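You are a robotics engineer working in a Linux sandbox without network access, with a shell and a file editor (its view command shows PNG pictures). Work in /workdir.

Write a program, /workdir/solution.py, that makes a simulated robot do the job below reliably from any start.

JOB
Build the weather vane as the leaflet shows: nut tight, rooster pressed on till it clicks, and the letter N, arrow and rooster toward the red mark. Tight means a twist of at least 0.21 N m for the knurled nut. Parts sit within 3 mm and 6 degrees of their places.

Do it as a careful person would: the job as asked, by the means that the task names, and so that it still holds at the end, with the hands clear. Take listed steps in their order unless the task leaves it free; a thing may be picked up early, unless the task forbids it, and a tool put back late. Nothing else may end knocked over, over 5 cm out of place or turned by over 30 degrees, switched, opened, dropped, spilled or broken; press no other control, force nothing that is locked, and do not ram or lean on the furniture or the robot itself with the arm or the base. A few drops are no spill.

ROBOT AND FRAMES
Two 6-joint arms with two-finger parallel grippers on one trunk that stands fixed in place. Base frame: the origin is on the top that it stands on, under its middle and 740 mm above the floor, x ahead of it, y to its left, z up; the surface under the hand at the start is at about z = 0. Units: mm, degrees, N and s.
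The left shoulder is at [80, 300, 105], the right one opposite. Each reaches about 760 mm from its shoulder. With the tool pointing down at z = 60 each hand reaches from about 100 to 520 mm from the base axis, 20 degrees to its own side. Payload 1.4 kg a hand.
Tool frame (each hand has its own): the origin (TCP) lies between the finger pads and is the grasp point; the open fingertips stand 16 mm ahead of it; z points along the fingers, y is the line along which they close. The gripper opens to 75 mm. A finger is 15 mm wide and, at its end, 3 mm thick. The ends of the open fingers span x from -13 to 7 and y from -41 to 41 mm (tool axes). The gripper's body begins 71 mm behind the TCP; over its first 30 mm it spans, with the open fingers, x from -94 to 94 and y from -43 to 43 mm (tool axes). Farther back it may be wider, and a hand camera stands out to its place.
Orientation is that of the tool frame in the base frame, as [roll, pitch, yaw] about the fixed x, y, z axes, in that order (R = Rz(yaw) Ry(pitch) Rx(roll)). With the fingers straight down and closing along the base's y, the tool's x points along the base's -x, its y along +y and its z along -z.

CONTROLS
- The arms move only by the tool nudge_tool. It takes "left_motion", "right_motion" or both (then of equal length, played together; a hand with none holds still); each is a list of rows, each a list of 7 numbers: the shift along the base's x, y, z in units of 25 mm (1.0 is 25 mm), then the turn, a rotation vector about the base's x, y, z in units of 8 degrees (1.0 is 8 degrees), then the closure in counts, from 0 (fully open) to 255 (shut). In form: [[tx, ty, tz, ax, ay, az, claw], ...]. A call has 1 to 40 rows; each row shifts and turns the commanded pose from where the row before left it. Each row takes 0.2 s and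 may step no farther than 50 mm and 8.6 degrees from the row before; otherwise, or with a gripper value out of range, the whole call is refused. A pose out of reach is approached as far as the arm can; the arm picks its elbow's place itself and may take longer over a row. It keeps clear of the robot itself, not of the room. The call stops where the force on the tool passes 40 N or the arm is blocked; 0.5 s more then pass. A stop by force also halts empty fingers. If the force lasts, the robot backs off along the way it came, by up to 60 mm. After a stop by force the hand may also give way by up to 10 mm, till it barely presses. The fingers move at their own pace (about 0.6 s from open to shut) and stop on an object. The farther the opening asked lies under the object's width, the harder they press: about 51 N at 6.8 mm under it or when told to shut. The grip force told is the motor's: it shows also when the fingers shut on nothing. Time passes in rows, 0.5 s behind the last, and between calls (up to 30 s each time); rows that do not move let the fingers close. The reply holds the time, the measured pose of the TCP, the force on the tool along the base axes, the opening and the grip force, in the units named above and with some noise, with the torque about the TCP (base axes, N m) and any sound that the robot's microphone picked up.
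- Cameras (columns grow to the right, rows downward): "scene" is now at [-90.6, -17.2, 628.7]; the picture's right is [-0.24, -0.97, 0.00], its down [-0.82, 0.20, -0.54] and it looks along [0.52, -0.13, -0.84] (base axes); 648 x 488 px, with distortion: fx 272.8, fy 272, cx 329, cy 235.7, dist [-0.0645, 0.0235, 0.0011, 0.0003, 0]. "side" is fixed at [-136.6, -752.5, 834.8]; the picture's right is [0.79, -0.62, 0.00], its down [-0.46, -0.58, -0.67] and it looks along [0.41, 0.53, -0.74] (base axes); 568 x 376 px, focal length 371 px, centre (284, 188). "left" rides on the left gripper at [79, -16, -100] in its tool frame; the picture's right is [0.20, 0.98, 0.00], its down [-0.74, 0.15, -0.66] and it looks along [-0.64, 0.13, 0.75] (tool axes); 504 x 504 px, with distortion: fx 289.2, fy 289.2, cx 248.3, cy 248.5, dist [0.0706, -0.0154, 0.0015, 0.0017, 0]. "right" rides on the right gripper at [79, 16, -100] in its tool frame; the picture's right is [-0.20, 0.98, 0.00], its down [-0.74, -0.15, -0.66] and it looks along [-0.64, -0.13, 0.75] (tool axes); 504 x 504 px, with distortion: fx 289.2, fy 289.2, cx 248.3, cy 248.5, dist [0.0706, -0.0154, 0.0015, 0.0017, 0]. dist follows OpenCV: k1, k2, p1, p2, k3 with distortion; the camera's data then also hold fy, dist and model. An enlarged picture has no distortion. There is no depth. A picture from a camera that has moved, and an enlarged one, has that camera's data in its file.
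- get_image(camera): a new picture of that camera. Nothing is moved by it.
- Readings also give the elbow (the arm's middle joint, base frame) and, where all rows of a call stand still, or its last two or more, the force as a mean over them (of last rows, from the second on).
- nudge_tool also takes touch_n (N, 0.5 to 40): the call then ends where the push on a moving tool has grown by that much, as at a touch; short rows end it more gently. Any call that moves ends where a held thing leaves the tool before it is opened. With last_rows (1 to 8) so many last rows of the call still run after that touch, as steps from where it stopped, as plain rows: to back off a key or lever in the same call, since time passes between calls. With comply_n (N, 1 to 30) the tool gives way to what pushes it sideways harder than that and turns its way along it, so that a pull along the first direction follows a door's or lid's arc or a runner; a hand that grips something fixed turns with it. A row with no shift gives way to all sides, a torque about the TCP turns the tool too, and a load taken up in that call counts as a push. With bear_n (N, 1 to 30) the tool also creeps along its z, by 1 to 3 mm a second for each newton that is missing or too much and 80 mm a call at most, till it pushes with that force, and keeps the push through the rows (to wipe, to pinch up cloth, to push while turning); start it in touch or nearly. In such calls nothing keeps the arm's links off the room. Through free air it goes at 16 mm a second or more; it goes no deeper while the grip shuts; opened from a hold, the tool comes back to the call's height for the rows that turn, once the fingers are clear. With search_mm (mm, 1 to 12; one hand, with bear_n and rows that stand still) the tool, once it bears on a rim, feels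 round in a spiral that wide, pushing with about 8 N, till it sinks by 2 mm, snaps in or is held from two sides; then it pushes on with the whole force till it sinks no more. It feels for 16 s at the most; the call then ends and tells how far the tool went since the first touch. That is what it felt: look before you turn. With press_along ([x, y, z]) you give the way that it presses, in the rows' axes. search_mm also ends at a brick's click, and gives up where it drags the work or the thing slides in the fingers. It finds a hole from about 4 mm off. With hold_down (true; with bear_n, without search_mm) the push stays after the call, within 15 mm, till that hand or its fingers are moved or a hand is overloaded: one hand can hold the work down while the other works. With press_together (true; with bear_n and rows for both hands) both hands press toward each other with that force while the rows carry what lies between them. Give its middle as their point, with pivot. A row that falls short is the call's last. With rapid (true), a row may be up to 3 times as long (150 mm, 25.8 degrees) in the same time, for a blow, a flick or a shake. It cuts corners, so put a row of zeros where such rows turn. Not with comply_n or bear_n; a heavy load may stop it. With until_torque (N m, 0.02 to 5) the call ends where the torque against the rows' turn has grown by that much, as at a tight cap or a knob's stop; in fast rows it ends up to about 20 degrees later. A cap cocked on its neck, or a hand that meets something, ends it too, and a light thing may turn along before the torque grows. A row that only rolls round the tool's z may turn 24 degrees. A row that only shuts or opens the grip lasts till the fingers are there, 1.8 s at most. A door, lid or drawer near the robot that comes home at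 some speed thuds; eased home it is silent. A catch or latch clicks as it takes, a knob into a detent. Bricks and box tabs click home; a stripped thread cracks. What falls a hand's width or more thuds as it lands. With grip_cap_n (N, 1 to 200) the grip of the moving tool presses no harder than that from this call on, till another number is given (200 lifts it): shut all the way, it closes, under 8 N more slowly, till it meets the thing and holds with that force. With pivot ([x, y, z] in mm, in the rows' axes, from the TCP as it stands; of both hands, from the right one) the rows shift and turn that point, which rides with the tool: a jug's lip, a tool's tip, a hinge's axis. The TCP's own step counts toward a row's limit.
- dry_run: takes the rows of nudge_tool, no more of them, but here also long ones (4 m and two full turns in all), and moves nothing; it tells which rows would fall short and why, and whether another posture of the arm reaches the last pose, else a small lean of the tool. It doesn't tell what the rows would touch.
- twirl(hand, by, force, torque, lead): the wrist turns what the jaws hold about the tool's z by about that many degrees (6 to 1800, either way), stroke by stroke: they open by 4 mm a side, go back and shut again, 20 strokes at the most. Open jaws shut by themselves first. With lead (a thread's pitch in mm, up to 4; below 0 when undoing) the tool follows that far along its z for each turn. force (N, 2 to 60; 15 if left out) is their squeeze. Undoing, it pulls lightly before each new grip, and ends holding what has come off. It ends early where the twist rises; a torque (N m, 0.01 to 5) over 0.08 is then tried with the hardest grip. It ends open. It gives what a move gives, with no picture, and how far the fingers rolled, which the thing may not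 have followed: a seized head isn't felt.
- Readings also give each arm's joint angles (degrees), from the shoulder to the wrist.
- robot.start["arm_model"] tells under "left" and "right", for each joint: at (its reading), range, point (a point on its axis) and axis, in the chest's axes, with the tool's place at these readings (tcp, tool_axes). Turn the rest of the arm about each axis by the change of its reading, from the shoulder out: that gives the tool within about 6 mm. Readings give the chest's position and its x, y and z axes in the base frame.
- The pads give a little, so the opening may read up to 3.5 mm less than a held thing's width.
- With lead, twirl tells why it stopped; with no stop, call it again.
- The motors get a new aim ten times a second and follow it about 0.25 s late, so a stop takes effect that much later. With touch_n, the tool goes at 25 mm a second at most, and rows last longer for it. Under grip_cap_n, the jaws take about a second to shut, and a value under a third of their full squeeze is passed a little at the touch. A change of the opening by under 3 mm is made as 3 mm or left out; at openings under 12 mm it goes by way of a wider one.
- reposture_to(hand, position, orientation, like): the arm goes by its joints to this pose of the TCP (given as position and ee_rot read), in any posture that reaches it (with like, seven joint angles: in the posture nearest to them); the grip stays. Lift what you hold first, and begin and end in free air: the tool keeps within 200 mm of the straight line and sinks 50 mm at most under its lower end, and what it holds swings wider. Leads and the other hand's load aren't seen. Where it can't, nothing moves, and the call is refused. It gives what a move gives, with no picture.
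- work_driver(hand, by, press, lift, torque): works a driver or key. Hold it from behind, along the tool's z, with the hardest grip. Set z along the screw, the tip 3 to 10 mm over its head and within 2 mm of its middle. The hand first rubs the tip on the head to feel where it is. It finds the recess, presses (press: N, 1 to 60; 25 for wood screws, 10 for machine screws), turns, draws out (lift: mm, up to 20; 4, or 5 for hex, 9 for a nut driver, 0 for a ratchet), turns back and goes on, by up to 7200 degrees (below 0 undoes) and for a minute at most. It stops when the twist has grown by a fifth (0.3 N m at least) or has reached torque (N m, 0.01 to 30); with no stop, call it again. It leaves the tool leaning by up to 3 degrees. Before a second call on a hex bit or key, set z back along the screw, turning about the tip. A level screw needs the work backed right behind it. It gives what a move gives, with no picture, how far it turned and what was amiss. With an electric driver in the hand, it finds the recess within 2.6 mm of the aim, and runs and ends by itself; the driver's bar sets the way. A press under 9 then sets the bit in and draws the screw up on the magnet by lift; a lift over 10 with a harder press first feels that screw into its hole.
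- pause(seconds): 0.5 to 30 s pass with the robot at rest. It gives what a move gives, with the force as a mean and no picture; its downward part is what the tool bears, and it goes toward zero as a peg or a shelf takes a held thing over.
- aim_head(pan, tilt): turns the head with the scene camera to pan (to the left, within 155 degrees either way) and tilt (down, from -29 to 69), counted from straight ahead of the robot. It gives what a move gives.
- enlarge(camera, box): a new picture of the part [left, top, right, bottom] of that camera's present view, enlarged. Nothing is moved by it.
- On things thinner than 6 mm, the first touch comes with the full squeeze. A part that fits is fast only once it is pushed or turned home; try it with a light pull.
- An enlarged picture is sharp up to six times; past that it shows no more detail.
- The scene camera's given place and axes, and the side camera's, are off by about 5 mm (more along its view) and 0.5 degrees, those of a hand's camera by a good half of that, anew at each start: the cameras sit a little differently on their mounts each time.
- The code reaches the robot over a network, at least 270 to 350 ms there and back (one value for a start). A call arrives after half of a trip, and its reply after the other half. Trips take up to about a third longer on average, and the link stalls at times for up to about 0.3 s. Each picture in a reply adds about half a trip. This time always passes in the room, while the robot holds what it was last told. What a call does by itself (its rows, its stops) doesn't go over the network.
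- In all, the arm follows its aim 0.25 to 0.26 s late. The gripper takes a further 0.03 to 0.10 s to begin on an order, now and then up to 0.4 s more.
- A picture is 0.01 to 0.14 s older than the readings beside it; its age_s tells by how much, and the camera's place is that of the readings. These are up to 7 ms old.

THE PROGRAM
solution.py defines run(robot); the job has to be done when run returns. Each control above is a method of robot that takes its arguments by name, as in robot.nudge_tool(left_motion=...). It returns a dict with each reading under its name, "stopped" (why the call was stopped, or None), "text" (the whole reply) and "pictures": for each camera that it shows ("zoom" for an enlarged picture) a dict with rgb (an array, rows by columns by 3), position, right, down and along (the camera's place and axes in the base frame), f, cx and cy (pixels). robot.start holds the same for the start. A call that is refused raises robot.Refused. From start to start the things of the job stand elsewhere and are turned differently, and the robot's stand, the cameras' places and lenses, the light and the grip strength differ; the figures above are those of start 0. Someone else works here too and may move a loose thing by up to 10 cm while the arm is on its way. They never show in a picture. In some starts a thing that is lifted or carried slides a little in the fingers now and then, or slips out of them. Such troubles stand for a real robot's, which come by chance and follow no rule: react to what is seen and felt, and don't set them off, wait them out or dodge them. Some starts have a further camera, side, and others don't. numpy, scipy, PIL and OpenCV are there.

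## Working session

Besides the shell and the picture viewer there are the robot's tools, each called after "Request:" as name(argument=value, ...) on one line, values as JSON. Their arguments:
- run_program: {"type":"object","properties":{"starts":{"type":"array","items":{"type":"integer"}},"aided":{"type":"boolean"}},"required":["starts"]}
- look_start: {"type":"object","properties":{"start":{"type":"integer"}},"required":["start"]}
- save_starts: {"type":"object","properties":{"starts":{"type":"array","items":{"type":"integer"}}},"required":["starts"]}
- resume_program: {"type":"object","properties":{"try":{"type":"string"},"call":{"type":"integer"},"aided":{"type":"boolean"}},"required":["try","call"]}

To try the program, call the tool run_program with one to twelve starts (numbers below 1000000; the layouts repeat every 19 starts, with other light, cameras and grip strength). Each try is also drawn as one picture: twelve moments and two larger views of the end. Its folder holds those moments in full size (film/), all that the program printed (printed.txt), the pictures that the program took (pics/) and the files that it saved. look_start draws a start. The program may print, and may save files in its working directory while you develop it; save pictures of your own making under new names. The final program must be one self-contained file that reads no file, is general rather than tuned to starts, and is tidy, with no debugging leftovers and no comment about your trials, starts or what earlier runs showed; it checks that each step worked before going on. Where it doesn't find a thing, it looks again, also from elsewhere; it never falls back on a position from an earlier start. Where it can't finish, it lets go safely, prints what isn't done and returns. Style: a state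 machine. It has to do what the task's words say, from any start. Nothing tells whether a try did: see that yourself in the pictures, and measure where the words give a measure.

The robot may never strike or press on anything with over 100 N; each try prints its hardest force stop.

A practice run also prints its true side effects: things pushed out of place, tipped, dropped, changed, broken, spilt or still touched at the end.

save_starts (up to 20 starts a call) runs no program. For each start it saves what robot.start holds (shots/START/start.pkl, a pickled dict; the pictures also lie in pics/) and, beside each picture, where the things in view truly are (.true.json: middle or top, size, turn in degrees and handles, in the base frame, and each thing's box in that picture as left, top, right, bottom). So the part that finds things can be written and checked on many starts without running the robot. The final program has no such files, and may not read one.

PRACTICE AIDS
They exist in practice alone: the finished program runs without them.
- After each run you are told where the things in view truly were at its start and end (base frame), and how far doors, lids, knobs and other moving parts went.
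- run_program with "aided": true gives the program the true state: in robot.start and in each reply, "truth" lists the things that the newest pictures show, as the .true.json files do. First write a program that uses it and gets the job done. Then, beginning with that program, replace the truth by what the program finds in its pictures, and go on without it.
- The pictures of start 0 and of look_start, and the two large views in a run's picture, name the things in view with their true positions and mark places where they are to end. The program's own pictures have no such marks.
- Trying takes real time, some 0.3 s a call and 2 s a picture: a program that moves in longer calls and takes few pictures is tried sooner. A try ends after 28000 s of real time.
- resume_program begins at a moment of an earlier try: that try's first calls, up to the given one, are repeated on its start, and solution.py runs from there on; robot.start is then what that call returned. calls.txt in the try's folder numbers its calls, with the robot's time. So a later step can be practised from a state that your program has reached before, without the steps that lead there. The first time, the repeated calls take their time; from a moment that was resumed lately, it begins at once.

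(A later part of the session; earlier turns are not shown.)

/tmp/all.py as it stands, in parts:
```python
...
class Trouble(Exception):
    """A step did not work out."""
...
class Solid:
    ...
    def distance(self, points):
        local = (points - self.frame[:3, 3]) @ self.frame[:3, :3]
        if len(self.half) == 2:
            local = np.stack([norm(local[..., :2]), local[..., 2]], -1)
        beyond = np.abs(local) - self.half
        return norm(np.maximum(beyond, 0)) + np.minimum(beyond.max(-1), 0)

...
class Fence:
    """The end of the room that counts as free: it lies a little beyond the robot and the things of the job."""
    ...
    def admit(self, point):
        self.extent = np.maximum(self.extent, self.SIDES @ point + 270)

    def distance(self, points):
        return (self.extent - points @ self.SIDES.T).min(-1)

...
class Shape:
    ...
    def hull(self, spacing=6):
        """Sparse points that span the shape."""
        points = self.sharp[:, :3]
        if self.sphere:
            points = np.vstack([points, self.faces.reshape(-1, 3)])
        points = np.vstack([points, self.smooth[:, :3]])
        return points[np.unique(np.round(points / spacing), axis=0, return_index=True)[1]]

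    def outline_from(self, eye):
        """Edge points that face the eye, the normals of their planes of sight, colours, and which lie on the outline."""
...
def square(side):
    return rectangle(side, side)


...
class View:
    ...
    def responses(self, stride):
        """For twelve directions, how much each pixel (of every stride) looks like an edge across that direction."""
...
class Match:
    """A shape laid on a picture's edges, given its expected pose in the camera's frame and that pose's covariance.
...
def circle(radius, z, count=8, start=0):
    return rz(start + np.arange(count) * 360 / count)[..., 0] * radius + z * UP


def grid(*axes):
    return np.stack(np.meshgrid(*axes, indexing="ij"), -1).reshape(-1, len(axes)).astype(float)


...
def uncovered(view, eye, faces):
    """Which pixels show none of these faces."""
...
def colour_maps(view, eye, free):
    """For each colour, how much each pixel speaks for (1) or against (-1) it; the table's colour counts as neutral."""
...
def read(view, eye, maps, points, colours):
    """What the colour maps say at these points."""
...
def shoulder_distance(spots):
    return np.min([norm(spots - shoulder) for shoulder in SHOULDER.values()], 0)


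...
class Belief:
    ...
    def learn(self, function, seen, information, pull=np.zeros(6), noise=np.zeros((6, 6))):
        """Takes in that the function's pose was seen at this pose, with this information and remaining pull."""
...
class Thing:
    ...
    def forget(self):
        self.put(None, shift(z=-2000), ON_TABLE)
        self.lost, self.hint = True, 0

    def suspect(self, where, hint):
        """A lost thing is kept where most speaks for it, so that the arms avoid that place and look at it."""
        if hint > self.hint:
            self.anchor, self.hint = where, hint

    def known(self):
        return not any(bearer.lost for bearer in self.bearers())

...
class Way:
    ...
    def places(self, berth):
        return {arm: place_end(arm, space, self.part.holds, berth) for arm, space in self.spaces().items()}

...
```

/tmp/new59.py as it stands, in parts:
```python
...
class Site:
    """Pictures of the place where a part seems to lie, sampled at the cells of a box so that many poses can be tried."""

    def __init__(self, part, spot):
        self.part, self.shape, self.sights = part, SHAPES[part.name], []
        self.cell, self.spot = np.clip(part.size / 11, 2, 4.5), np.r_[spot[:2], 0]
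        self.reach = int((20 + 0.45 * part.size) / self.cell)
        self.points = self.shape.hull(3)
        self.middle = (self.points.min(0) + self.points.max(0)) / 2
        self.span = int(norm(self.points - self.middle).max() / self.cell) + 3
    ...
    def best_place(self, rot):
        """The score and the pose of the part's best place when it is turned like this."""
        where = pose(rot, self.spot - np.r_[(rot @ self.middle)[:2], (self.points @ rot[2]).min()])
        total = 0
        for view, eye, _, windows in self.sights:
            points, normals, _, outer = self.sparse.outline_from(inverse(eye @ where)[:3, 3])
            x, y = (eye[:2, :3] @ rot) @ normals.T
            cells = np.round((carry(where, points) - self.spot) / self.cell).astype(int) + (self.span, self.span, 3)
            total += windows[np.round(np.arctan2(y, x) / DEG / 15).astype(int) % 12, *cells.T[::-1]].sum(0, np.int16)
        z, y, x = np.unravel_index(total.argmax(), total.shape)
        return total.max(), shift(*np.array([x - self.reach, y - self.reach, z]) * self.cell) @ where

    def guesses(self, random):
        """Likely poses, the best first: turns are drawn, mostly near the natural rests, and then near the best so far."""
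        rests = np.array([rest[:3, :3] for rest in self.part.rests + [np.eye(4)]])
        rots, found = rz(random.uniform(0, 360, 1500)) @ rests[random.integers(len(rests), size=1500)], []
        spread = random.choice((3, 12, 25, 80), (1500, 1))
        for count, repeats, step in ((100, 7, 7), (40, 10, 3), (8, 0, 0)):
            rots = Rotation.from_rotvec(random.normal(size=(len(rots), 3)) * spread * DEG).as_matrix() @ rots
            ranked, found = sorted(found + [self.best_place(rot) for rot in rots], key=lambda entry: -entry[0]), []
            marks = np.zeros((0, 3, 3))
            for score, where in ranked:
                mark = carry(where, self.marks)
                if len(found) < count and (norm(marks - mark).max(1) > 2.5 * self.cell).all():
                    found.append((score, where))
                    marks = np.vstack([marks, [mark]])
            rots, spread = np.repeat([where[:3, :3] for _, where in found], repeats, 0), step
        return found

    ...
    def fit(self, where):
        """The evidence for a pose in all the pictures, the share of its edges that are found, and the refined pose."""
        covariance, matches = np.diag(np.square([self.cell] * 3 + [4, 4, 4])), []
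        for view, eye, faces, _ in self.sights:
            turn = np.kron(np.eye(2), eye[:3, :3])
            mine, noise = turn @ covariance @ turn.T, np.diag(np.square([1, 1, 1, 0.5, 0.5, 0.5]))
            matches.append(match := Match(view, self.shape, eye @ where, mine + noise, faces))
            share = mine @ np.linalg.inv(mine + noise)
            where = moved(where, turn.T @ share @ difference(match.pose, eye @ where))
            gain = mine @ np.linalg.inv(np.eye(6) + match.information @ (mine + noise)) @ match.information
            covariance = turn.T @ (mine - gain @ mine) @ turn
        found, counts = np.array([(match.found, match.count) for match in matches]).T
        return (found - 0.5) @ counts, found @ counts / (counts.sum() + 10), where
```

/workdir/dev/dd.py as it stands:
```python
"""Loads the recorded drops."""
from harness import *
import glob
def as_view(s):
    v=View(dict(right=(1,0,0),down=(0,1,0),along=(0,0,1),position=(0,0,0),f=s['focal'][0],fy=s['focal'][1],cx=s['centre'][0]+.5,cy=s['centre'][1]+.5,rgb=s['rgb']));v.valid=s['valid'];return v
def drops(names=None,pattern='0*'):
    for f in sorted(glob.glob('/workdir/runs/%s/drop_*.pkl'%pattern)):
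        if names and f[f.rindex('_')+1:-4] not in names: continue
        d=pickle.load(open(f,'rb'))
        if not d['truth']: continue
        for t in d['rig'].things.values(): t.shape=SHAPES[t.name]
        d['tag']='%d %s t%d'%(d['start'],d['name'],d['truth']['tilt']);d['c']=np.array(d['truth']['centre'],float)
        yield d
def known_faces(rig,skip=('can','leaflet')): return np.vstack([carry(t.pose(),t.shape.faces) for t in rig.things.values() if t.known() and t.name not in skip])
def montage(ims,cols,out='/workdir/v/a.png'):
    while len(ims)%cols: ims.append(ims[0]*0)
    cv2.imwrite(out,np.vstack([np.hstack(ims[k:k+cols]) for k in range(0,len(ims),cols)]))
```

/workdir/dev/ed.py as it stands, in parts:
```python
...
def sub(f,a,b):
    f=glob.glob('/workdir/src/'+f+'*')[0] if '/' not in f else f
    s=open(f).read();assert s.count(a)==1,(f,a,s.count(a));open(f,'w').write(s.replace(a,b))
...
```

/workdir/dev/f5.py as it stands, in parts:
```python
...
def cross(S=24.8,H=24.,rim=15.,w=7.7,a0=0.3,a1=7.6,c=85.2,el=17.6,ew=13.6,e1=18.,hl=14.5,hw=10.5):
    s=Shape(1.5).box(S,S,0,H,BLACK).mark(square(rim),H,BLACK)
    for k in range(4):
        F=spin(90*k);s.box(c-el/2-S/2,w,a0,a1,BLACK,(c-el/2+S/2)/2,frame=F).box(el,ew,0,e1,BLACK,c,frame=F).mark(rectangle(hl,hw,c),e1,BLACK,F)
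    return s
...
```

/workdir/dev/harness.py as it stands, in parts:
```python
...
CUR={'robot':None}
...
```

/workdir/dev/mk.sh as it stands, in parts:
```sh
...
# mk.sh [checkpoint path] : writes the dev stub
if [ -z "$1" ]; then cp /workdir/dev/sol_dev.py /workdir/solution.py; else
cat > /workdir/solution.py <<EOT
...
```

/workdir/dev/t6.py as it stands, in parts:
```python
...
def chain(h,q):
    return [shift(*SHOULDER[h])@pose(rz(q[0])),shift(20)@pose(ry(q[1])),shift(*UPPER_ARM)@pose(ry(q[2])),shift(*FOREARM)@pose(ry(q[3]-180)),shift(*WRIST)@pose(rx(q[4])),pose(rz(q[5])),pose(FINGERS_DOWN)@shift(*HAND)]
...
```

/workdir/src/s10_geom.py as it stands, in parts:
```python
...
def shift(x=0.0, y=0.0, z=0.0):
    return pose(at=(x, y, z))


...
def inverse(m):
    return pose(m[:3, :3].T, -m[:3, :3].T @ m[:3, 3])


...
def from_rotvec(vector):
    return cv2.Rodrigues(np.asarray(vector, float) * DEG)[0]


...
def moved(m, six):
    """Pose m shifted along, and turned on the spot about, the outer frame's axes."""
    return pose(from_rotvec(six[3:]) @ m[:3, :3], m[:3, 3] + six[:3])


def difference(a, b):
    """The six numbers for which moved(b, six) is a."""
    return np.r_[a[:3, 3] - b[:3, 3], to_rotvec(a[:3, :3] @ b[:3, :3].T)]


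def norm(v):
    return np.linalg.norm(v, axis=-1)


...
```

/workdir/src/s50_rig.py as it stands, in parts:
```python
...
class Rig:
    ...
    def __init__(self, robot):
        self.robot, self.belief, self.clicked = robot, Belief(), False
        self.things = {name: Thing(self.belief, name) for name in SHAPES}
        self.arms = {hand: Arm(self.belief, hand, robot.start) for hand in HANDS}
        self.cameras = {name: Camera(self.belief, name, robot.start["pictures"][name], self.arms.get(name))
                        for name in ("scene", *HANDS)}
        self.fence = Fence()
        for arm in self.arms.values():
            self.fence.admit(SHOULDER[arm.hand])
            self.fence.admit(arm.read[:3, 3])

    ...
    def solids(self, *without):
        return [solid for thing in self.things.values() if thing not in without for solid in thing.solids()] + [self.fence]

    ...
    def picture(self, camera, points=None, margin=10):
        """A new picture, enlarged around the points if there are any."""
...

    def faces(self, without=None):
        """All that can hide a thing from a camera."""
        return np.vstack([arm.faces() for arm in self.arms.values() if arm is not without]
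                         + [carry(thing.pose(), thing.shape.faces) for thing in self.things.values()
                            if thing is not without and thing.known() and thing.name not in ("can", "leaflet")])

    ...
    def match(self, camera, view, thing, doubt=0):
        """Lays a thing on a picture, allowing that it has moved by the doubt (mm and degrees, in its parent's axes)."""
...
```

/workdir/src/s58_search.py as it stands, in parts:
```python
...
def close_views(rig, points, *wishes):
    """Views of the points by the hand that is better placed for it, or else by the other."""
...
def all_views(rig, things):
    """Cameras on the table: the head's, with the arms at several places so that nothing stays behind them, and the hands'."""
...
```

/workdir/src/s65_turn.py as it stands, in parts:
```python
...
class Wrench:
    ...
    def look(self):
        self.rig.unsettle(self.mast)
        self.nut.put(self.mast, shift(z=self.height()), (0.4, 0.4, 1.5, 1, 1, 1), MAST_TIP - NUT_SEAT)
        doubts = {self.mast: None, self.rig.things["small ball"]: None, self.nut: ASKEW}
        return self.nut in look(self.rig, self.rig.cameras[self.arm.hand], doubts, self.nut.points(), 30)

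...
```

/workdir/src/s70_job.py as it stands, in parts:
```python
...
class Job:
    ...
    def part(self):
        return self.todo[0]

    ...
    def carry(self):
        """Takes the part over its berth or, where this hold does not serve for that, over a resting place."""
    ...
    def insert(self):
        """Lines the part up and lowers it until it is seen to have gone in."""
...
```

```bash
cd /workdir; cat src/s25_parts.py | cut -c1-150; cat dev/drops.py
```

```text
# ---------------------------------------------------------------- the kit, the room and the hand

def outline(text):
    return np.array(text.split(), float).reshape(-1, 2)


LETTER_OUTLINES = {
    "S": outline("""-14.5 13.7 -14.5 10.3 -7 4.7 8.4 4.5 15.2 11.8 11.8 22.7 -5.8 29.1 -7 32.9 -3.1 36.5 4.1 36.5 10.5 32.4
        13.6 33.6 14.2 36.9 6.6 42.4 -6 42.5 -13.6 35.4 -10.3 24.1 6.7 18.2 8.4 13.7 4.8 10 -4.1 10.1 -11.1 15.1"""),
    "N": outline("-15 5.7 -12 4.3 -9 5.7 -9 30.3 9.6 5.5 12 4.3 15 5.7 15 40.9 12 42.3 9 40.9 9 16.3 -9.6 41.1 -12 42.3 -15 40.9"),
    "W": outline("""-11.8 4.7 -6.2 4.7 0 21.7 6.2 4.7 11.8 4.7 20.2 40.6 17.5 42.6 14.2 41.9 8.4 17.4 2.8 32.4 -2.8 32.4
        -8.4 17.4 -14.2 41.9 -17.5 42.6 -20.2 40.6"""),
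    "E": outline("""-13.2 7.6 -11.7 6.1 13.4 6.1 14.8 9.1 13.4 12.1 -7.2 12.1 -7.2 21.6 9.2 21.6 10.5 24.6 9.2 27.6 -7.2 27.6
        -7.2 37.1 13.4 37.1 14.8 40.1 13.4 43.1 -11.7 43.1 -13.2 41.6""")}
ROOSTER_BODY = outline("""-5.6 23.1 10.2 23.1 25.3 33.1 31.3 48.1 30.5 49.2 33.3 79.6 42.7 81.2 32.1 85.5 28.5 90.3
    20.5 89.2 9.6 56.3 -10.4 53.9 -20.8 76.6 -29.2 84.5 -36.4 75.9 -35.2 56 -22.4 39 -19.5 32.2""")
ROOSTER_TAIL = outline("""-20.7 76.3 -34.9 93.5 -49.7 90.7 -59.5 76.9 -57.4 73.4 -53.4 72.4 -44.8 83.9 -37.6 84.4
    -31.2 76.3 -34.4 75.1 -41.8 79.3 -44.3 78.7 -54.9 68.2 -58.5 53.6 -55.2 50.8 -51.3 51.2 -47.6 64.4 -41.8 70.2
    -33.4 64.5 -33.1 61.5 -41.6 63.3 -43.2 62 -50.2 51.5 -50.3 38.5 -46.5 36.8 -42.5 38.4 -42.4 49 -38.5 54.7
    -28.8 51.7""")
ROOSTER_COMB = outline("18.5 86.4 15.5 96.3 22.1 91.8 23.4 100.4 28.2 89.7 33 97.4 32.3 86.5")
ROOSTER_LEG = outline("-5.4 22.4 -6.7 15.3 -4.9 4.1 -0.8 4 -2.8 15 -1 23.7")
ROOSTER_WATTLE = outline("30.6 70.8 34.1 68.1 37.4 73.3 32.3 78")
RED_MARK = outline("41 20.2 41 -20.2 81.8 0")
SHEET = pose(rx(62))
SLOTS = {"mast": shift(80, 45, 43.3), "rooster": shift(-50, 45, 26), "S": shift(-90, -45, 26), "N": shift(-30, -45, 26),
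         "W": shift(30, -45, 26), "E": shift(90, -45, 26)}


def square(side):
    return rectangle(side, side)


def tenon(shape, length, width, depth, chamfer, colour):
    return shape.loft([(rectangle(length - 2 * chamfer, width - 2 * chamfer), -depth),
                       (rectangle(length, width), chamfer - depth), (rectangle(length, width), 0)], colour)


def base_shape():
    shape = Shape(2).box(169.4, 129.5, 0, 14, WOOD).box(69.6, 69.6, 14, 19, BLACK).box(25.6, 25.6, 19, 55.5, BLACK)
    for x, y in square(2):
        shape.lathe([(4.2, 14), (4.2, 15.4)], STEEL, shift(72.5 * x, 52.3 * y), False)
        shape.lathe([(4.5, 19), (4.5, 20.2)], STEEL, shift(26.2 * x, 26.2 * y), False)
    return shape.mark(square(15.6), 55.5, BLACK).mark(RED_MARK, 14, RED)


def holder_shape():
    shape = Shape(2).box(249.4, 149.8, 0, 8, WOOD)
    for name, slot in SLOTS.items():
        length, width = {"mast": (29, 29), "rooster": (32, 24)}.get(name, (28, 24))
        shape.box(length, width, 8, slot[2, 3], WOOD, *slot[:2, 3])
    return shape.mark(square(14.3), 0, WOOD, SLOTS["mast"])


def mast_shape():
    shape = tenon(Shape(1.5), 11.6, 11.6, 32.2, 2, STEEL).lathe([(14, 0), (14, 5.2)], STEEL)
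    shape.loft([(square(11.5), 5.2), (square(11.5), 126), (square(8.2), 128.3)], STEEL)
    return shape.lathe([(3.75, 128.3), (3.75, 146.6)], STEEL).lathe([(3.05, 146.6), (3.05, 173.7), (1.45, 176)], STEEL)


def cross_shape():
    shape = Shape(1.5).box(24.8, 24.8, 0, 24, BLACK).mark(square(13.3), 24, BLACK)
    for turn in (pose(rz(angle)) for angle in range(0, 360, 90)):
        shape.box(64, 7.7, 0.3, 7.6, BLACK, 44.4, frame=turn).box(17.6, 13.6, 0, 18, BLACK, 85.2, frame=turn)
        shape.mark(rectangle(14.8, 10.8, 85.2), 18, BLACK, turn)
    return shape


def letter_shape(name):
    shape = tenon(Shape(1), 10, 6, 13, 1.2, BRASS).box(29.8, 6.6, 0, 4.9, BRASS)
    return shape.prism(LETTER_OUTLINES[name], -2.95, 2.95, BRASS, UPRIGHT)


def arrow_shape():
    shape = Shape(1.5).lathe([(10.85, 0), (10.85, 31.8)], BLACK).box(21.8, 13.6, 31.8, 46, BLACK)
    for ends in ((-64.8, -10.4), (10.4, 92.6)):
        shape.lathe([(3.8, x) for x in ends], BLACK, pose(ry(90), 24 * UP))
    shape.mark(rectangle(16.5, 8.3), 46, BLACK).prism(outline("92.6 8.2 135.5 24.1 92.6 40"), -3.7, 3.7, BLACK, UPRIGHT)
    tail = outline("-64.8 27.5 -77.8 43 -122 43 -106 24.1 -122 5.2 -77.8 5.2 -64.8 20.7")
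    return shape.prism(tail, -2, 2, BLACK, UPRIGHT)


def rooster_shape():
    shape = tenon(Shape(1.5), 14, 6, 12, 1.2, COPPER).box(25.9, 7.2, 0, 4, COPPER)
    for plate, half, colour in ((ROOSTER_BODY, 3.95, COPPER), (ROOSTER_TAIL, 2.45, COPPER), (ROOSTER_LEG, 2.45, COPPER),
                                (ROOSTER_LEG + (10, 0), 2.45, COPPER), (ROOSTER_COMB, 1.85, RED), (ROOSTER_WATTLE, 1.85, RED)):
        shape.prism(plate, -half, half, colour, UPRIGHT)
    return shape


def finger_shape(gap):
    """The blades of both fingers, in the tool frame."""
    shape = Shape(1.5)
    for side in (1, -1):
        sections = []
        for z, near, far, back, thick in ((-46, 10.9, -47.5, 4, 26), (-20.2, 8.1, -31.7, 10, 5.7), (15, 4.7, -6.4, 5.9, 2.5)):
            corners = np.array([(far, 0), (near, 0), (back, thick), (far + 1, thick)]) + (0, gap / 2)
            sections.append(((corners * (1, side))[::side], z))
        shape.loft(sections, BLACK)
    shape.sharp = shape.sharp[shape.sharp[:, 2] > -35]
    return shape


def hand_faces(hand, gap):
    """A slightly generous hull of the hand and its camera, which hides things from other cameras."""
    shape = Shape(100).box(108, 92, -105, -66, BLACK, -42).box(72, 72, -215, -105, BLACK, -44)
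    shape.box(34, 34, -118, -84, BLACK, 79, 16 * SIDE[hand]).box(80, 22, -140, -112, BLACK, 28, 8 * SIDE[hand])
    for side in (1, -1):
        shape.loft([(rectangle(108, 28, -42, side * (gap / 2 + 13)), -66), (rectangle(62, 27, -19, side * (gap / 2 + 13)), -45),
                    (rectangle(43, 7, -12, side * (gap / 2 + 3)), -19), (rectangle(15, 4, -1, side * (gap / 2 + 1.6)), 16)], BLACK)
    return shape.faces


ARM_FACES = (Shape(100).box(95, 95, -60, 310, BLACK).faces, Shape(100).box(95, 85, -45, 280, BLACK, -48).faces,
             Shape(100).box(125, 75, -110, 20, BLACK, 30).faces)
SHAPES = {
    "base": base_shape(), "holder": holder_shape(), "mast": mast_shape(), "cross": cross_shape(),
    "sleeve": Shape(1, True).lathe([(14, 0), (14, 25)], BLACK).bore(9.3, 25, BLACK),
    "large ball": Shape(1, True).ball(28, 50.2, COPPER).bore(9.25, 50.2, COPPER),
    "small ball": Shape(1, True).ball(20, 31.8, COPPER).bore(9.15, 31.8, COPPER),
    "nut": Shape(1, True).lathe([(15.35, 0), (15.35, 14)], BRASS).bore(4.2, 14, BRASS),
    "arrow": arrow_shape(), "rooster": rooster_shape(), **{name: letter_shape(name) for name in LETTER_OUTLINES},
    "can": Shape(50).box(250, 160, 0, 205, GREEN, 20).box(270, 40, 0, 305, GREEN, 20).box(220, 50, 20, 305, GREEN, -205),
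    "leaflet": Shape(50).box(430, 305, -20, 5, WOOD, 0, 148, SHEET),
    "stand": Shape(2).box(70, 60, 0, 10, WOOD).lathe([(3, 10), (3, 32)], STEEL)}


"""Practice only: opens the fingers somewhere on a carry, and records pictures of where the part lands."""
from harness import *
import lib
class Dropped(Exception): pass
class Dropper(Proxy):
    left=None
    def nudge_tool(s,**kw):
        call=Proxy.__getattr__(s,'nudge_tool')
        h='left' if 'left_motion' in kw else 'right';rows=kw[h+'_motion'];arm=s.rig.arms[h] if s.left is not None else None
        if arm is None or not arm.load: return call(**kw)
        along=np.cumsum(norm(np.array(rows)[:,:3]*25))
        if along[-1]<s.left: s.left-=along[-1];return call(**kw)
        k=int(np.argmax(along>=s.left));s.left=None
        rows=[list(r) for r in rows[:k+2]]
        for r in rows[k:]: r[6]=claw_for(arm.gap+14)
        rows+=[[0,0,0,0,0,0,rows[-1][6]]]*2
        call(**{h+'_motion':rows});LOG('DROP',arm.load.name,'call',s.n,s.last[h+'_position'])
        r=call(**{h+'_motion':[[0,0,0,0,0,0,255]]});r['stopped']='the held thing left the tool'
        return r
def start_dropper(robot,n=0):
    p=CUR['robot']=Dropper(robot,n);return p
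def sight(rig,cam,pts,margin):
    v=rig.picture(cam,pts,margin)
    return dict(cam=cam.name,rgb=v.rgb,valid=v.valid,focal=v.focal,centre=v.centre,pose=cam.pose(),arms=np.vstack([a.faces() for a in rig.arms.values()]).astype(np.float32))
def collect(robot,names,mast_first=True):
    rng=np.random.default_rng(which_start());p=start_dropper(robot);job=lib.Job(p);rig=p.rig=job.rig
    job.todo=[PARTS['mast']] if mast_first else []
    if mast_first: job.run(job.wake)
    else: job.wake();job.survey()
    def place(n): return rig.things['base'].pose() if n=='base' else place(PARTS[n].host)@PARTS[n].seat
    for name in names:
        part,th=PARTS[name],rig.things[name];job.todo=[part];job.shunned=[];job.tries=0
        job.goal=lambda:Berth(None,place(name),part.entry,dict.fromkeys(ANY_TURN if name in('arrow','rooster') else part.same,0))
        try:
            s=p.left=float(rng.uniform(15,300))
            try:
                job.pick();arm=job.leg.arm;rig.travel(arm,goal_of(job.leg,job.leg.berth.entry+HOVER))
                p.left=0;rig.glide(arm,shift(z=2)@arm.pose())
            except Trouble as e:
                if 'slipped' not in str(e): raise
            p.left=None;arm=job.leg.arm;at=th.pose();th.forget();arm.load=None;arm.aim=arm.read
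            rig.note(p.pause(seconds=4))
            wide=[sight(rig,rig.cameras[arm.hand],None,0)];p.truth.pop(name,None)
            for a in rig.arms.values(): park(rig,a)
            for pan in (-15,-60,35):
                rig.note(p.aim_head(pan=pan,tilt=58));wide.append(sight(rig,rig.cameras['scene'],None,0))
            t=p.truth.get(name);close=[]
            if t:
                c=np.array(t['centre'],float);pass
                pts=c+np.r_[rng.normal(size=2)*6,0]+circle(part.size+35,0)
                for cam in close_views(rig,pts,(0,0,190+part.size),(-55,20,170+part.size),(55,20,170+part.size)): close.append(sight(rig,cam,pts,0))
                close.append(sight(rig,head_on(rig,c),pts,0));t=p.truth.get(name)
            r,rig.robot=rig.robot,None
            pickle.dump(dict(name=name,s=s,at=at,truth=t,wide=wide,close=close,rig=rig,start=which_start(),call=p.n,all=dict(p.truth)),open('drop_%s.pkl'%name.replace(' ',''),'wb'));rig.robot=r
            print(name,'s%.0f'%s,at[:3,3].round(),t and (t['centre'],t['tilt']),len(close),end='; ')
        except (Trouble,robot.Refused) as e:
            print(name,'FAIL',str(e)[:60],end='; ');p.left=None
            for a in rig.arms.values():
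                if a.load: a.load.forget();a.load=None;rig.grip(a,75)
```

View /workdir/v/b.png

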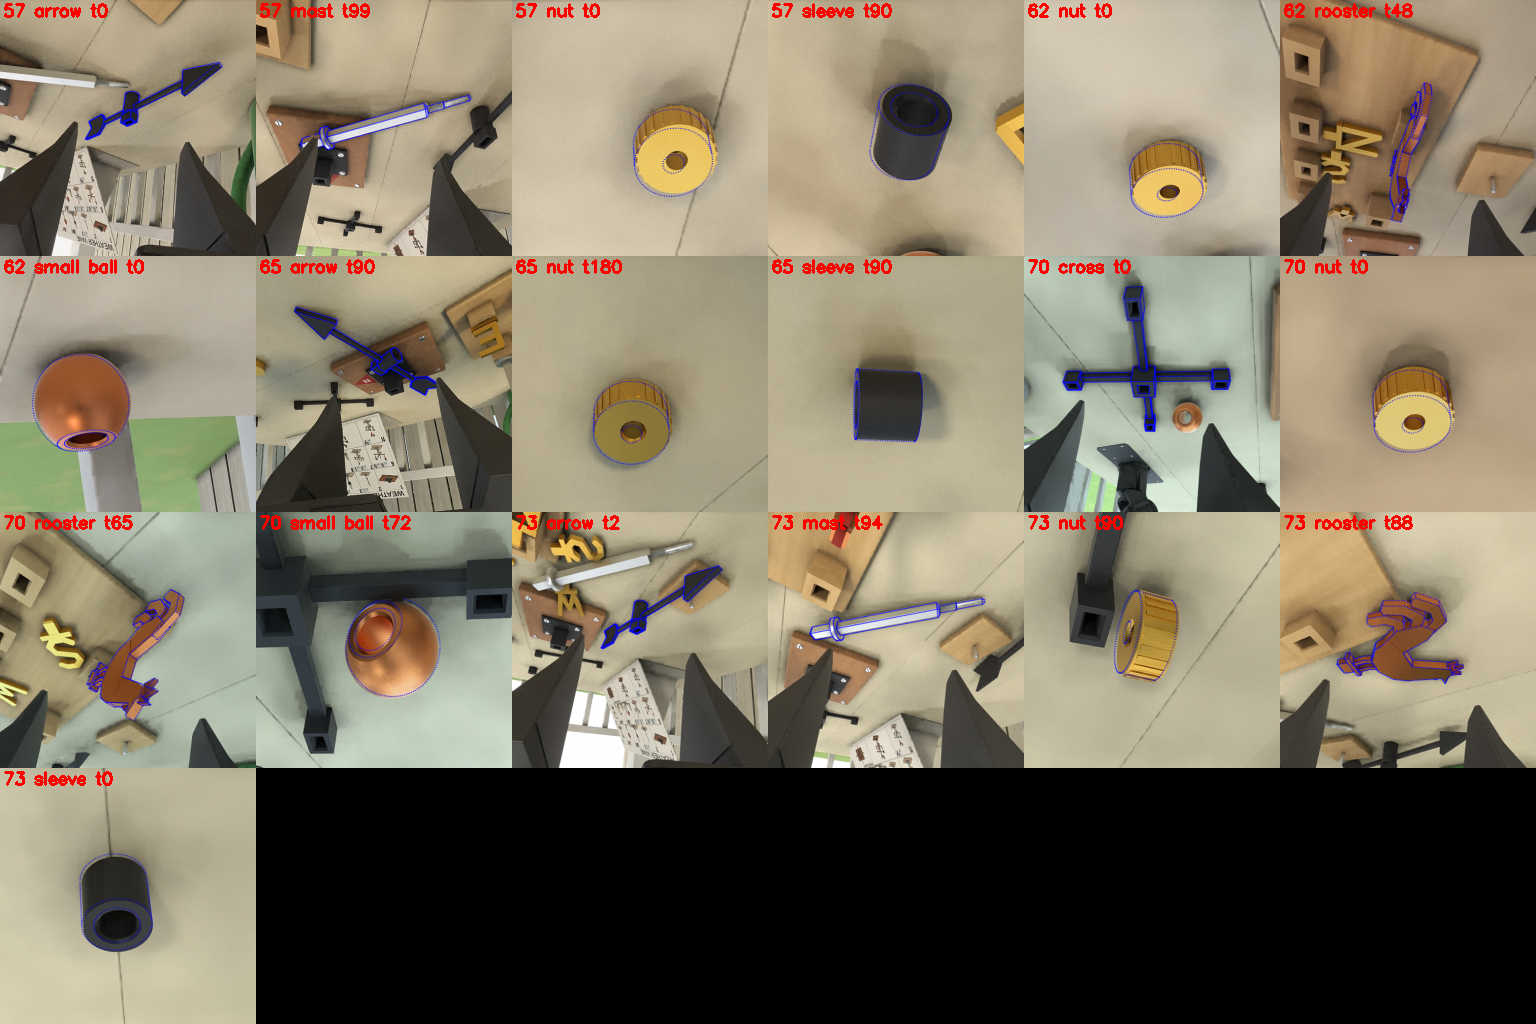

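```bash
cd /workdir; cat src/s35_belief.py | sed -n 60,224p; cat dev/ed.py; cat dev/lib.py
```

```text
            step = before + gain @ (pull - information @ off) - self.mean
            self.mean += step
            if np.abs(step).max() < 0.7:
                break
        self.covariance -= gain @ information @ link.T
        self.covariance = (self.covariance + self.covariance.T) / 2


ON_TABLE = np.array([8, 8, 0.2, 0.15, 0.15, 4])


class Thing:
    """A thing whose pose is believed relative to its parent: the table (None), another thing or an arm."""

    def __init__(self, belief, name):
        self.belief, self.name, self.shape = belief, name, SHAPES[name]
        self.forget()

    def put(self, parent, anchor, spread, entry=0):
        """The thing is at the anchor, give or take the spread in its parent's axes, and comes free when lifted by entry."""
        self.parent, self.anchor, self.entry, self.lost = parent, anchor, entry, False
        self.belief.fade(self.name, 0, 0)
        self.belief.loosen(self.name, spread, anchor[:3, :3].T)

    def forget(self):
        self.put(None, shift(z=-2000), ON_TABLE)
        self.lost, self.hint = True, 0

    def suspect(self, where, hint):
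        """A lost thing is kept where most speaks for it, so that the arms avoid that place and look at it."""
        if hint > self.hint:
            self.anchor, self.hint = where, hint

    def known(self):
        return not any(bearer.lost for bearer in self.bearers())

    def relative(self):
        return self.anchor @ twist(self.belief[self.name])

    def pose(self):
        return self.parent.pose() @ self.relative() if self.parent else self.relative()

    def pass_to(self, parent, symmetry=np.eye(4)):
        """Changes the parent, or the choice among frames in which the thing looks the same, and keeps what is known."""
        def relative():
            return (inverse(parent.pose()) @ self.pose() if parent else self.pose()) @ symmetry

        anchor = relative()
        self.belief.redefine(self.name, self.belief.slopes(lambda: inverse(anchor) @ relative())[1])
        self.parent, self.anchor = parent, anchor

    def bearers(self):
        """The things that this one rests on, from below, and then itself."""
        return (self.parent.bearers() if isinstance(self.parent, Thing) else []) + [self]

    def points(self):
        return carry(self.pose(), self.shape.hull())

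    def solids(self):
        where = self.pose()
        return [solid.at(where) for solid in self.shape.solids]


class Arm:
    """An arm's readings, and the errors that lie between them and where its tool and camera truly are."""
    DRIFT = (1.2, 1.2, 1.2, 0.25, 0.25, 0.25)

    def __init__(self, belief, hand, reply):
        self.belief, self.hand, self.claw = belief, hand, 0
        self.load, self.grasp = None, 0  # what the hand holds, and the gap at which it took it
        self.update(reply)
        self.looked, self.aim = self.joints, self.read
        for name, spread in (("joints", (1.5, 1.5, 1.5, 2, 2.5, 2.5)), ("foot", (2, 2, 2, 0.5, 0.5, 0.5)),
                             ("flange", (2.5, 2.5, 4, 0.3, 0.3, 0.3)), ("drift", self.DRIFT)):
            belief.fade((hand, name), 0, spread)

    def update(self, reply):
        roll, pitch, yaw = reply[self.hand + "_ee_rot"]
        self.set_read(pose(rz(yaw) @ ry(pitch) @ rx(roll), reply[self.hand + "_position"]))
        self.gap = reply[self.hand + "_finger_gap"]
        self.force = np.array(reply.get(self.hand + "_mean force") or reply[self.hand + "_contact_force"], float)
        self.torque = np.array(reply[self.hand + "_torque"], float)

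    def holding(self):
        return self.gap > max(self.grasp - 6, 2)

    def set_read(self, read):
        self.read, self.joints = read, backward(self.hand, read)

    def memory(self, joints):
        """How much of the error found at the last look still holds at these joint angles."""
        return np.exp(-(norm(joints - self.looked) / 45) ** 2)

    def refresh(self):
        """Before a look: the error that no model explains has changed with the posture."""
        if norm(self.joints - self.looked) > 0.3:
            self.belief.fade((self.hand, "drift"), 0.98 * self.memory(self.joints), self.DRIFT)
            self.looked = self.joints

    def _ends(self, joints):
        foot = shift(*SHOULDER[self.hand])
        return (foot @ twist(self.belief[self.hand, "foot"]) @ inverse(foot),
                twist(self.belief[self.hand, "flange"] + self.belief[self.hand, "drift"] * self.memory(joints)))

    def pose(self):
        foot, flange = self._ends(self.joints)
        return foot @ forward(self.hand, self.joints + self.belief[self.hand, "joints"]) @ flange

    def joints_for(self, where):
        """The joint readings at which the tool truly has this pose."""
        joints = self.looked
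        for _ in range(2):
            foot, flange = self._ends(joints)
            joints = backward(self.hand, inverse(foot) @ where @ inverse(flange)) - self.belief[self.hand, "joints"]
        return joints

    def room(self, poses):
        """Degrees left to the nearest joint limit, for many poses of the tool."""
        foot, flange = self._ends(self.joints)
        return joint_room(self.hand, backward(self.hand, inverse(foot) @ poses @ inverse(flange)) - self.belief[self.hand, "joints"])

    def reading_for(self, where):
        return forward(self.hand, self.joints_for(where))

    def true_joints(self):
        return backward(self.hand, self.pose())

    def faces(self):
        frames = [pose(rot, at) for at, rot in links(self.hand, self.true_joints())]
        return np.vstack([carry(frame, faces) for frame, faces in zip(frames, (*ARM_FACES, hand_faces(self.hand, self.gap)))])


class Camera:
    """The scene camera, or one that rides on an arm."""

    def __init__(self, belief, name, picture, arm=None):
        self.belief, self.name, self.arm = belief, name, arm
        view = View(picture)
        self.mount = inverse(arm.read) @ view.given if arm else view.given
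        self.size, self.distortion = view.size, np.array(picture.get("dist", np.zeros(5)), float)
        self.matrix = np.r_[np.c_[np.diag(view.focal), view.centre], [(0, 0, 1)]]
        belief.fade((name, "mount"), 0, (2.7, 2.7, 5, 0.5, 0.5, 0.5) if arm else (5, 5, 9, 0.5, 0.5, 0.5))

    def seat(self):
        return self.mount @ twist(self.belief[self.name, "mount"])

    def pose(self):
        return self.arm.pose() @ self.seat() if self.arm else self.seat()

    def pixels(self, points):
        """Where points appear in the full, distorted picture."""
        seen = carry(inverse(self.pose()), points)
        rays = np.c_[np.clip(seen[:, :2] / np.maximum(seen[:, 2:], 1), -1.5, 1.5), np.ones(len(seen))]
        return cv2.projectPoints(rays, np.zeros(3), np.zeros(3), self.matrix, self.distortion)[0][:, 0]

    def box(self, points, margin):
        """The part of the picture that holds these points with a margin (mm) around them."""
        pixels = np.clip(self.pixels(points), 0, self.size)
        low, high = pixels.min(0), pixels.max(0)
        spare = 2 * margin * self.matrix[0, 0] / norm(np.mean(points, 0) - self.pose()[:3, 3])
        size = np.clip(((high - low + spare) / self.size).max(), 1 / 6, 1) * self.size
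        corner = np.clip((low + high - size) / 2, 0, self.size - size)
        return [float(value) for value in (*corner, *(corner + size))]


import glob
def sub(f,a,b):
    f=glob.glob('/workdir/src/'+f+'*')[0] if '/' not in f else f
    s=open(f).read();assert s.count(a)==1,(f,a,s.count(a));open(f,'w').write(s.replace(a,b))
def cut(f,a,z,b):
    """replace from a up to (not including) z"""
    f=glob.glob('/workdir/src/'+f+'*')[0] if '/' not in f else f
    s=open(f).read();assert s.count(a)==1,(f,a,s.count(a));i=s.index(a);j=s.index(z,i+1) if z else len(s);open(f,'w').write(s[:i]+b+s[j:])
import glob,os
for _f in sorted(glob.glob('/workdir/src/s*.py')):
    exec(compile(open(_f).read(),_f,'exec'),globals())
np.set_printoptions(precision=2,suppress=True,linewidth=200)
```

```bash
cd /workdir; cp -r src src_bak4; cat > src/s59_hunt.py <<'EOF'
# ---------------------------------------------------------------- finding a part that has fallen or been moved

GROUNDS = ("base", "holder", "stand")  # flat things on which a part may come to lie
LYING = np.array([2, 2, 3, 3, 3, 3])


def open_pixels(rig, view, eye):
    """Which pixels of a picture may show a lost part."""
    return uncovered(view, eye, rig.faces(*(rig.things[name] for name in GROUNDS)))


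def blots(rig, camera, part, near, tried):
    """Places within reach where a picture shows the part's colour and nothing is known to be; near and new ones first."""
    view, eye = rig.picture(camera), camera.pose()
    free = open_pixels(rig, view, eye)
    if part.colour != BRASS:
        free &= uncovered(view, eye, carry(rig.things["base"].pose(), SHAPES["base"].faces))
    free = cv2.erode(free, np.ones((5, 5), np.uint8))
    spots = grid(range(-100, 750, 4), range(-900, 900, 4), 12)
    shown = read(view, eye, (colour_maps(view, eye, free) > 0) * free, spots, part.colour).astype(np.float32)
    shown *= shoulder_distance(spots) < REACH + 60
    for solid in STAND + rig.things["leaflet"].solids() + rig.things["can"].solids():
        shown *= solid.distance(spots) > 5
    density = cv2.GaussianBlur(shown.reshape(-1, 450), (0, 0), part.size / 10).ravel()
    worth = np.where(density > 0.02, np.minimum(density * 4, 0.5) + density / 4 - norm((spots - near)[:, :2]) / 1500, -np.inf)
    for spot in tried:
        worth[norm(spots - spot) < part.size + 10] -= 0.3
    for _ in range(3):
        spot = spots[worth.argmax()]
        if worth.max() > -0.4:
            close = norm(spots - spot) < part.size + 15
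            worth[close] = -np.inf
            yield np.average(spots[close], 0, shown[close] + 1e-6)


class Site:
    """Pictures of the place where a part seems to lie, sampled at the cells of a box so that many poses can be tried."""

    def __init__(self, part, spot):
        self.part, self.shape, self.sights = part, SHAPES[part.name], []
        self.cell, self.spot = np.clip(part.size / 11, 2, 4.5), np.r_[spot[:2], 0]
        self.reach, self.rise = int((20 + 0.45 * part.size) / self.cell), int(32 / self.cell)
        self.points = self.shape.hull(3)
        self.middle = (self.points.min(0) + self.points.max(0)) / 2
        self.marks = self.middle + part.size * np.diag([not self.shape.round, not self.shape.round, 1])
        self.span = int(norm(self.points - self.middle).max() / self.cell) + 3
        self.extent = self.spot + circle(self.reach * self.cell + part.size, 15)
        self.sparse, stride = copy.copy(self.shape), len(self.shape.sharp) // 120 + 1
        self.sparse.sharp, self.sparse.smooth = self.shape.sharp[::stride], self.shape.smooth[::stride]

    def add(self, view, eye, faces, free):
        """Notes for each cell and each of twelve directions how much this picture looks like an edge of the part there."""
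        side = np.arange(-self.reach - self.span, self.reach + self.span + 1)
        cells = grid(np.arange(-3, 2 * self.span + self.rise), side, side)[:, ::-1] * self.cell + self.spot
        wide = np.ones((2 * int(0.6 * self.cell * view.focal[0] / norm(eye[:3, 3] - self.spot)) + 1,) * 2, np.uint8)
        colour = cv2.dilate(colour_maps(view, eye, free)[self.part.colour], wide, iterations=2)
        maps = [(cv2.dilate(response * free, wide) * (0.75 + 0.25 * colour) - 0.25) * free for response in view.responses(1)]
        volume = (read(view, eye, np.array(maps), cells, slice(None)) * 100).astype(np.int8).reshape(12, -1, len(side), len(side))
        windows = np.lib.stride_tricks.sliding_window_view(volume, (self.rise, *[2 * self.reach + 1] * 2), (1, 2, 3))
        self.sights.append((view, inverse(eye), carry(inverse(eye), faces), windows))

    def best_place(self, rot):
        """The score and the pose of the part's best place when it is turned like this."""
        where, total = pose(rot, self.spot - np.r_[(rot @ self.middle)[:2], (self.points @ rot[2]).min()]), 0
        for _, eye, _, windows in self.sights:
            points, normals, _, _ = self.sparse.outline_from(inverse(eye @ where)[:3, 3])
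            x, y = (eye[:2, :3] @ rot) @ normals.T
            cells = np.round((carry(where, points) - self.spot) / self.cell).astype(int) + (self.span, self.span, 3)
            total += windows[(np.round(np.arctan2(y, x) / DEG / 15).astype(int) % 12, *cells.T[::-1])].sum(0, np.int16)
        z, y, x = np.unravel_index(total.argmax(), total.shape)
        return total.max(), shift(*np.array([x - self.reach, y - self.reach, z]) * self.cell) @ where

    def guesses(self, random):
        """Likely poses, the best first: turns are drawn, mostly near the natural rests, and then near the best so far."""
        rests = np.array([rest[:3, :3] for rest in self.part.rests + [np.eye(4)]])
        rots, found = rz(random.uniform(0, 360, 1500)) @ rests[random.integers(len(rests), size=1500)], []
        spread = random.choice((3, 12, 25, 80), (1500, 1))
        for count, repeats, step in ((100, 7, 7), (40, 10, 3), (8, 0, 0)):
            rots = Rotation.from_rotvec(random.normal(size=(len(rots), 3)) * spread * DEG).as_matrix() @ rots
            ranked, found = sorted(found + [self.best_place(rot) for rot in rots], key=lambda entry: -entry[0]), []
            marks = np.zeros((0, 3, 3))
            for score, where in ranked:
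                if len(found) < count and (norm(marks - carry(where, self.marks)).max(1) > 2.5 * self.cell).all():
                    found.append((score, where))
                    marks = np.vstack([marks, [carry(where, self.marks)]])
            rots, spread = np.repeat([where[:3, :3] for _, where in found], repeats, 0), step
        return [where for _, where in found]

    def fit(self, where):
        """The evidence for a pose in all the pictures, the share of its edges that are found, and the refined pose."""
        covariance, matches = np.diag(np.square([self.cell] * 3 + [4, 4, 4])), []
        for view, eye, faces, _ in self.sights:
            turn = np.kron(np.eye(2), eye[:3, :3])
            mine, noise = turn @ covariance @ turn.T, np.diag(np.square([1, 1, 1, 0.5, 0.5, 0.5]))
            matches.append(match := Match(view, self.shape, eye @ where, mine + noise, faces))
            where = moved(where, turn.T @ mine @ np.linalg.solve(mine + noise, difference(match.pose, eye @ where)))
            gain = mine @ np.linalg.solve(np.eye(6) + match.information @ (mine + noise), match.information)
            covariance = turn.T @ (mine - gain @ mine) @ turn
        found, counts = np.array([(match.found, match.count) for match in matches]).T
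        return (found - 0.5) @ counts, found @ counts / (counts.sum() + 10), where

    def best(self, random):
        """The share of edges found, and the pose, for the way of lying that has the most evidence."""
        return max((self.fit(where) for where in self.guesses(random)), key=lambda fit: fit[0])[1:]


def make_sure(rig, part, spot):
    """Looks closely from several sides at a spot; if the part lies there, its pose is known afterwards."""
    thing, site = rig.things[part.name], Site(part, spot)
    thing.forget()
    thing.suspect(shift(*spot) @ part.rests[0], 1)
    for camera in close_views(rig, site.extent, (0, 0, 190 + part.size), *[(yaw, 20, 170 + part.size) for yaw in (-55, 55)]):
        view, eye = rig.picture(camera, site.extent, 0), camera.pose()
        site.add(view, eye, rig.faces(), open_pixels(rig, view, eye))
        found, where = site.best(rig.random)
        if found < 0.62:
            break
        if len(site.sights) == 3:
            thing.put(None, where, LYING)
            if look(rig, camera, {thing: None}, margin=20):
                lies_flat(rig, part)
                rig.fence.admit(where[:3, 3])
                return True
    thing.forget()
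    return False


def lies_flat(rig, part):
    """A part that seems to lie on the table in one of its natural ways is taken to do so exactly."""
    thing = rig.things[part.name]
    where = thing.pose()
    if thing.points()[:, 2].min() < 3.5:
        ups = np.array([(rest @ symmetry)[2, :3] for rest in part.rests for symmetry in part.symmetries])
        up = where[:3, :3] @ ups[np.argmax(ups @ where[2, :3])]
        flat = up[2] > np.cos(3 * DEG) and not (thing.shape.sphere and abs(where[2, 2]) < 0.9)
        if flat:
            middle = thing.points().mean(0)
            where = shift(*middle) @ pose(from_rotvec(np.cross(up, UP) / DEG)) @ shift(*-middle) @ where
        where = shift(z=-carry(where, thing.shape.hull(2))[:, 2].min()) @ where
        rig.belief.learn(thing.pose, where, np.diag([0, 0, 4, flat, flat, 0]))


def hunt(rig, part, near, first):
    """Finds a part that was lost near a place, with the first cameras and then from ever more places."""
    thing, tried = rig.things[part.name], []
    thing.forget()
    for camera in itertools.chain(first, all_views(rig, [])):
        for spot in [*blots(rig, camera, part, near, tried)]:
            tried.append(spot)
            if make_sure(rig, part, spot):
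                return
    raise Trouble(f"the {part.name} is nowhere to be seen")


EOF
cat > /tmp/e.py <<'EOF'
import sys;sys.path.insert(0,'/workdir/dev')
from ed import *
sub('s50','def faces(self, without=None):','def faces(self, *without):')
sub('s50','for arm in self.arms.values() if arm is not without]','for arm in self.arms.values() if arm not in without]')
sub('s50','if thing is not without and thing.known()','if thing not in without and thing.known()')
sub('s50','self.fence = Fence()','self.fence, self.random = Fence(), np.random.default_rng(0)')
EOF
python3 /tmp/e.py; rm /tmp/new59.py
cat > dev/d3.py <<'EOF'
from dd import *
import lib,sys
CUR['robot']=None
class Cam:
    def __init__(s,d): s.d=d
    def pose(s): return s.d['pose']
def stub(rig,s):
    rig.picture=lambda *a,**k:as_view(s)
    rig.faces=lambda *w:np.vstack([s['arms']]+[carry(t.pose(),t.shape.faces) for t in rig.things.values() if t not in w and t.known() and t.name not in('can','leaflet')])
if __name__=='__main__':
  for d in drops(sys.argv[1:]):
    rig=d['rig'];part=PARTS[d['name']];out=[]
    for s in d['wide']:
        stub(rig,s)
        out.append(' '.join('%.0f'%norm((b-d['c'])[:2]) for b in lib.blots(rig,Cam(s),part,d['at'][:3,3],[])))
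    print('%-20s reach %.0f near %3.0f | '%(d['tag'],20+.45*part.size,norm((d['at'][:3,3]-d['c'])[:2])),' | '.join('%-12s'%o for o in out),flush=True)
EOF
cd dev; timeout 500 python3 d3.py
```

```text
Traceback (most recent call last):
  File "/workdir/dev/d3.py", line 1, in <module>
    from dd import *
  File "/workdir/dev/dd.py", line 2, in <module>
    from harness import *
  File "/workdir/dev/harness.py", line 95, in <module>
    _log_fn('lay',lambda v,rig,cam,part,spot:LOG('HUNT lay',cam.name,'call',rig.robot.n,spot.round(),'%.2f'%v[0],*(() if v[1] is None else (v[1][:3,3].round(),'up',v[1][2,:3],'yaw %.0f'%heading(v[1])))))
    ~~~~~~~^^^^^^^^^^^^^^^^^^^^^^^^^^^^^^^^^^^^^^^^^^^^^^^^^^^^^^^^^^^^^^^^^^^^^^^^^^^^^^^^^^^^^^^^^^^^^^^^^^^^^^^^^^^^^^^^^^^^^^^^^^^^^^^^^^^^^^^^^^^^^^^^^^^^^^^^^^^^^^^^^^^^^^^^^^^^^^^^^^^^^^^^^^^^^^^^
  File "/workdir/dev/harness.py", line 84, in _log_fn
    f=getattr(lib,name)
AttributeError: module 'lib' has no attribute 'lay'. Did you mean: 'Way'?
```

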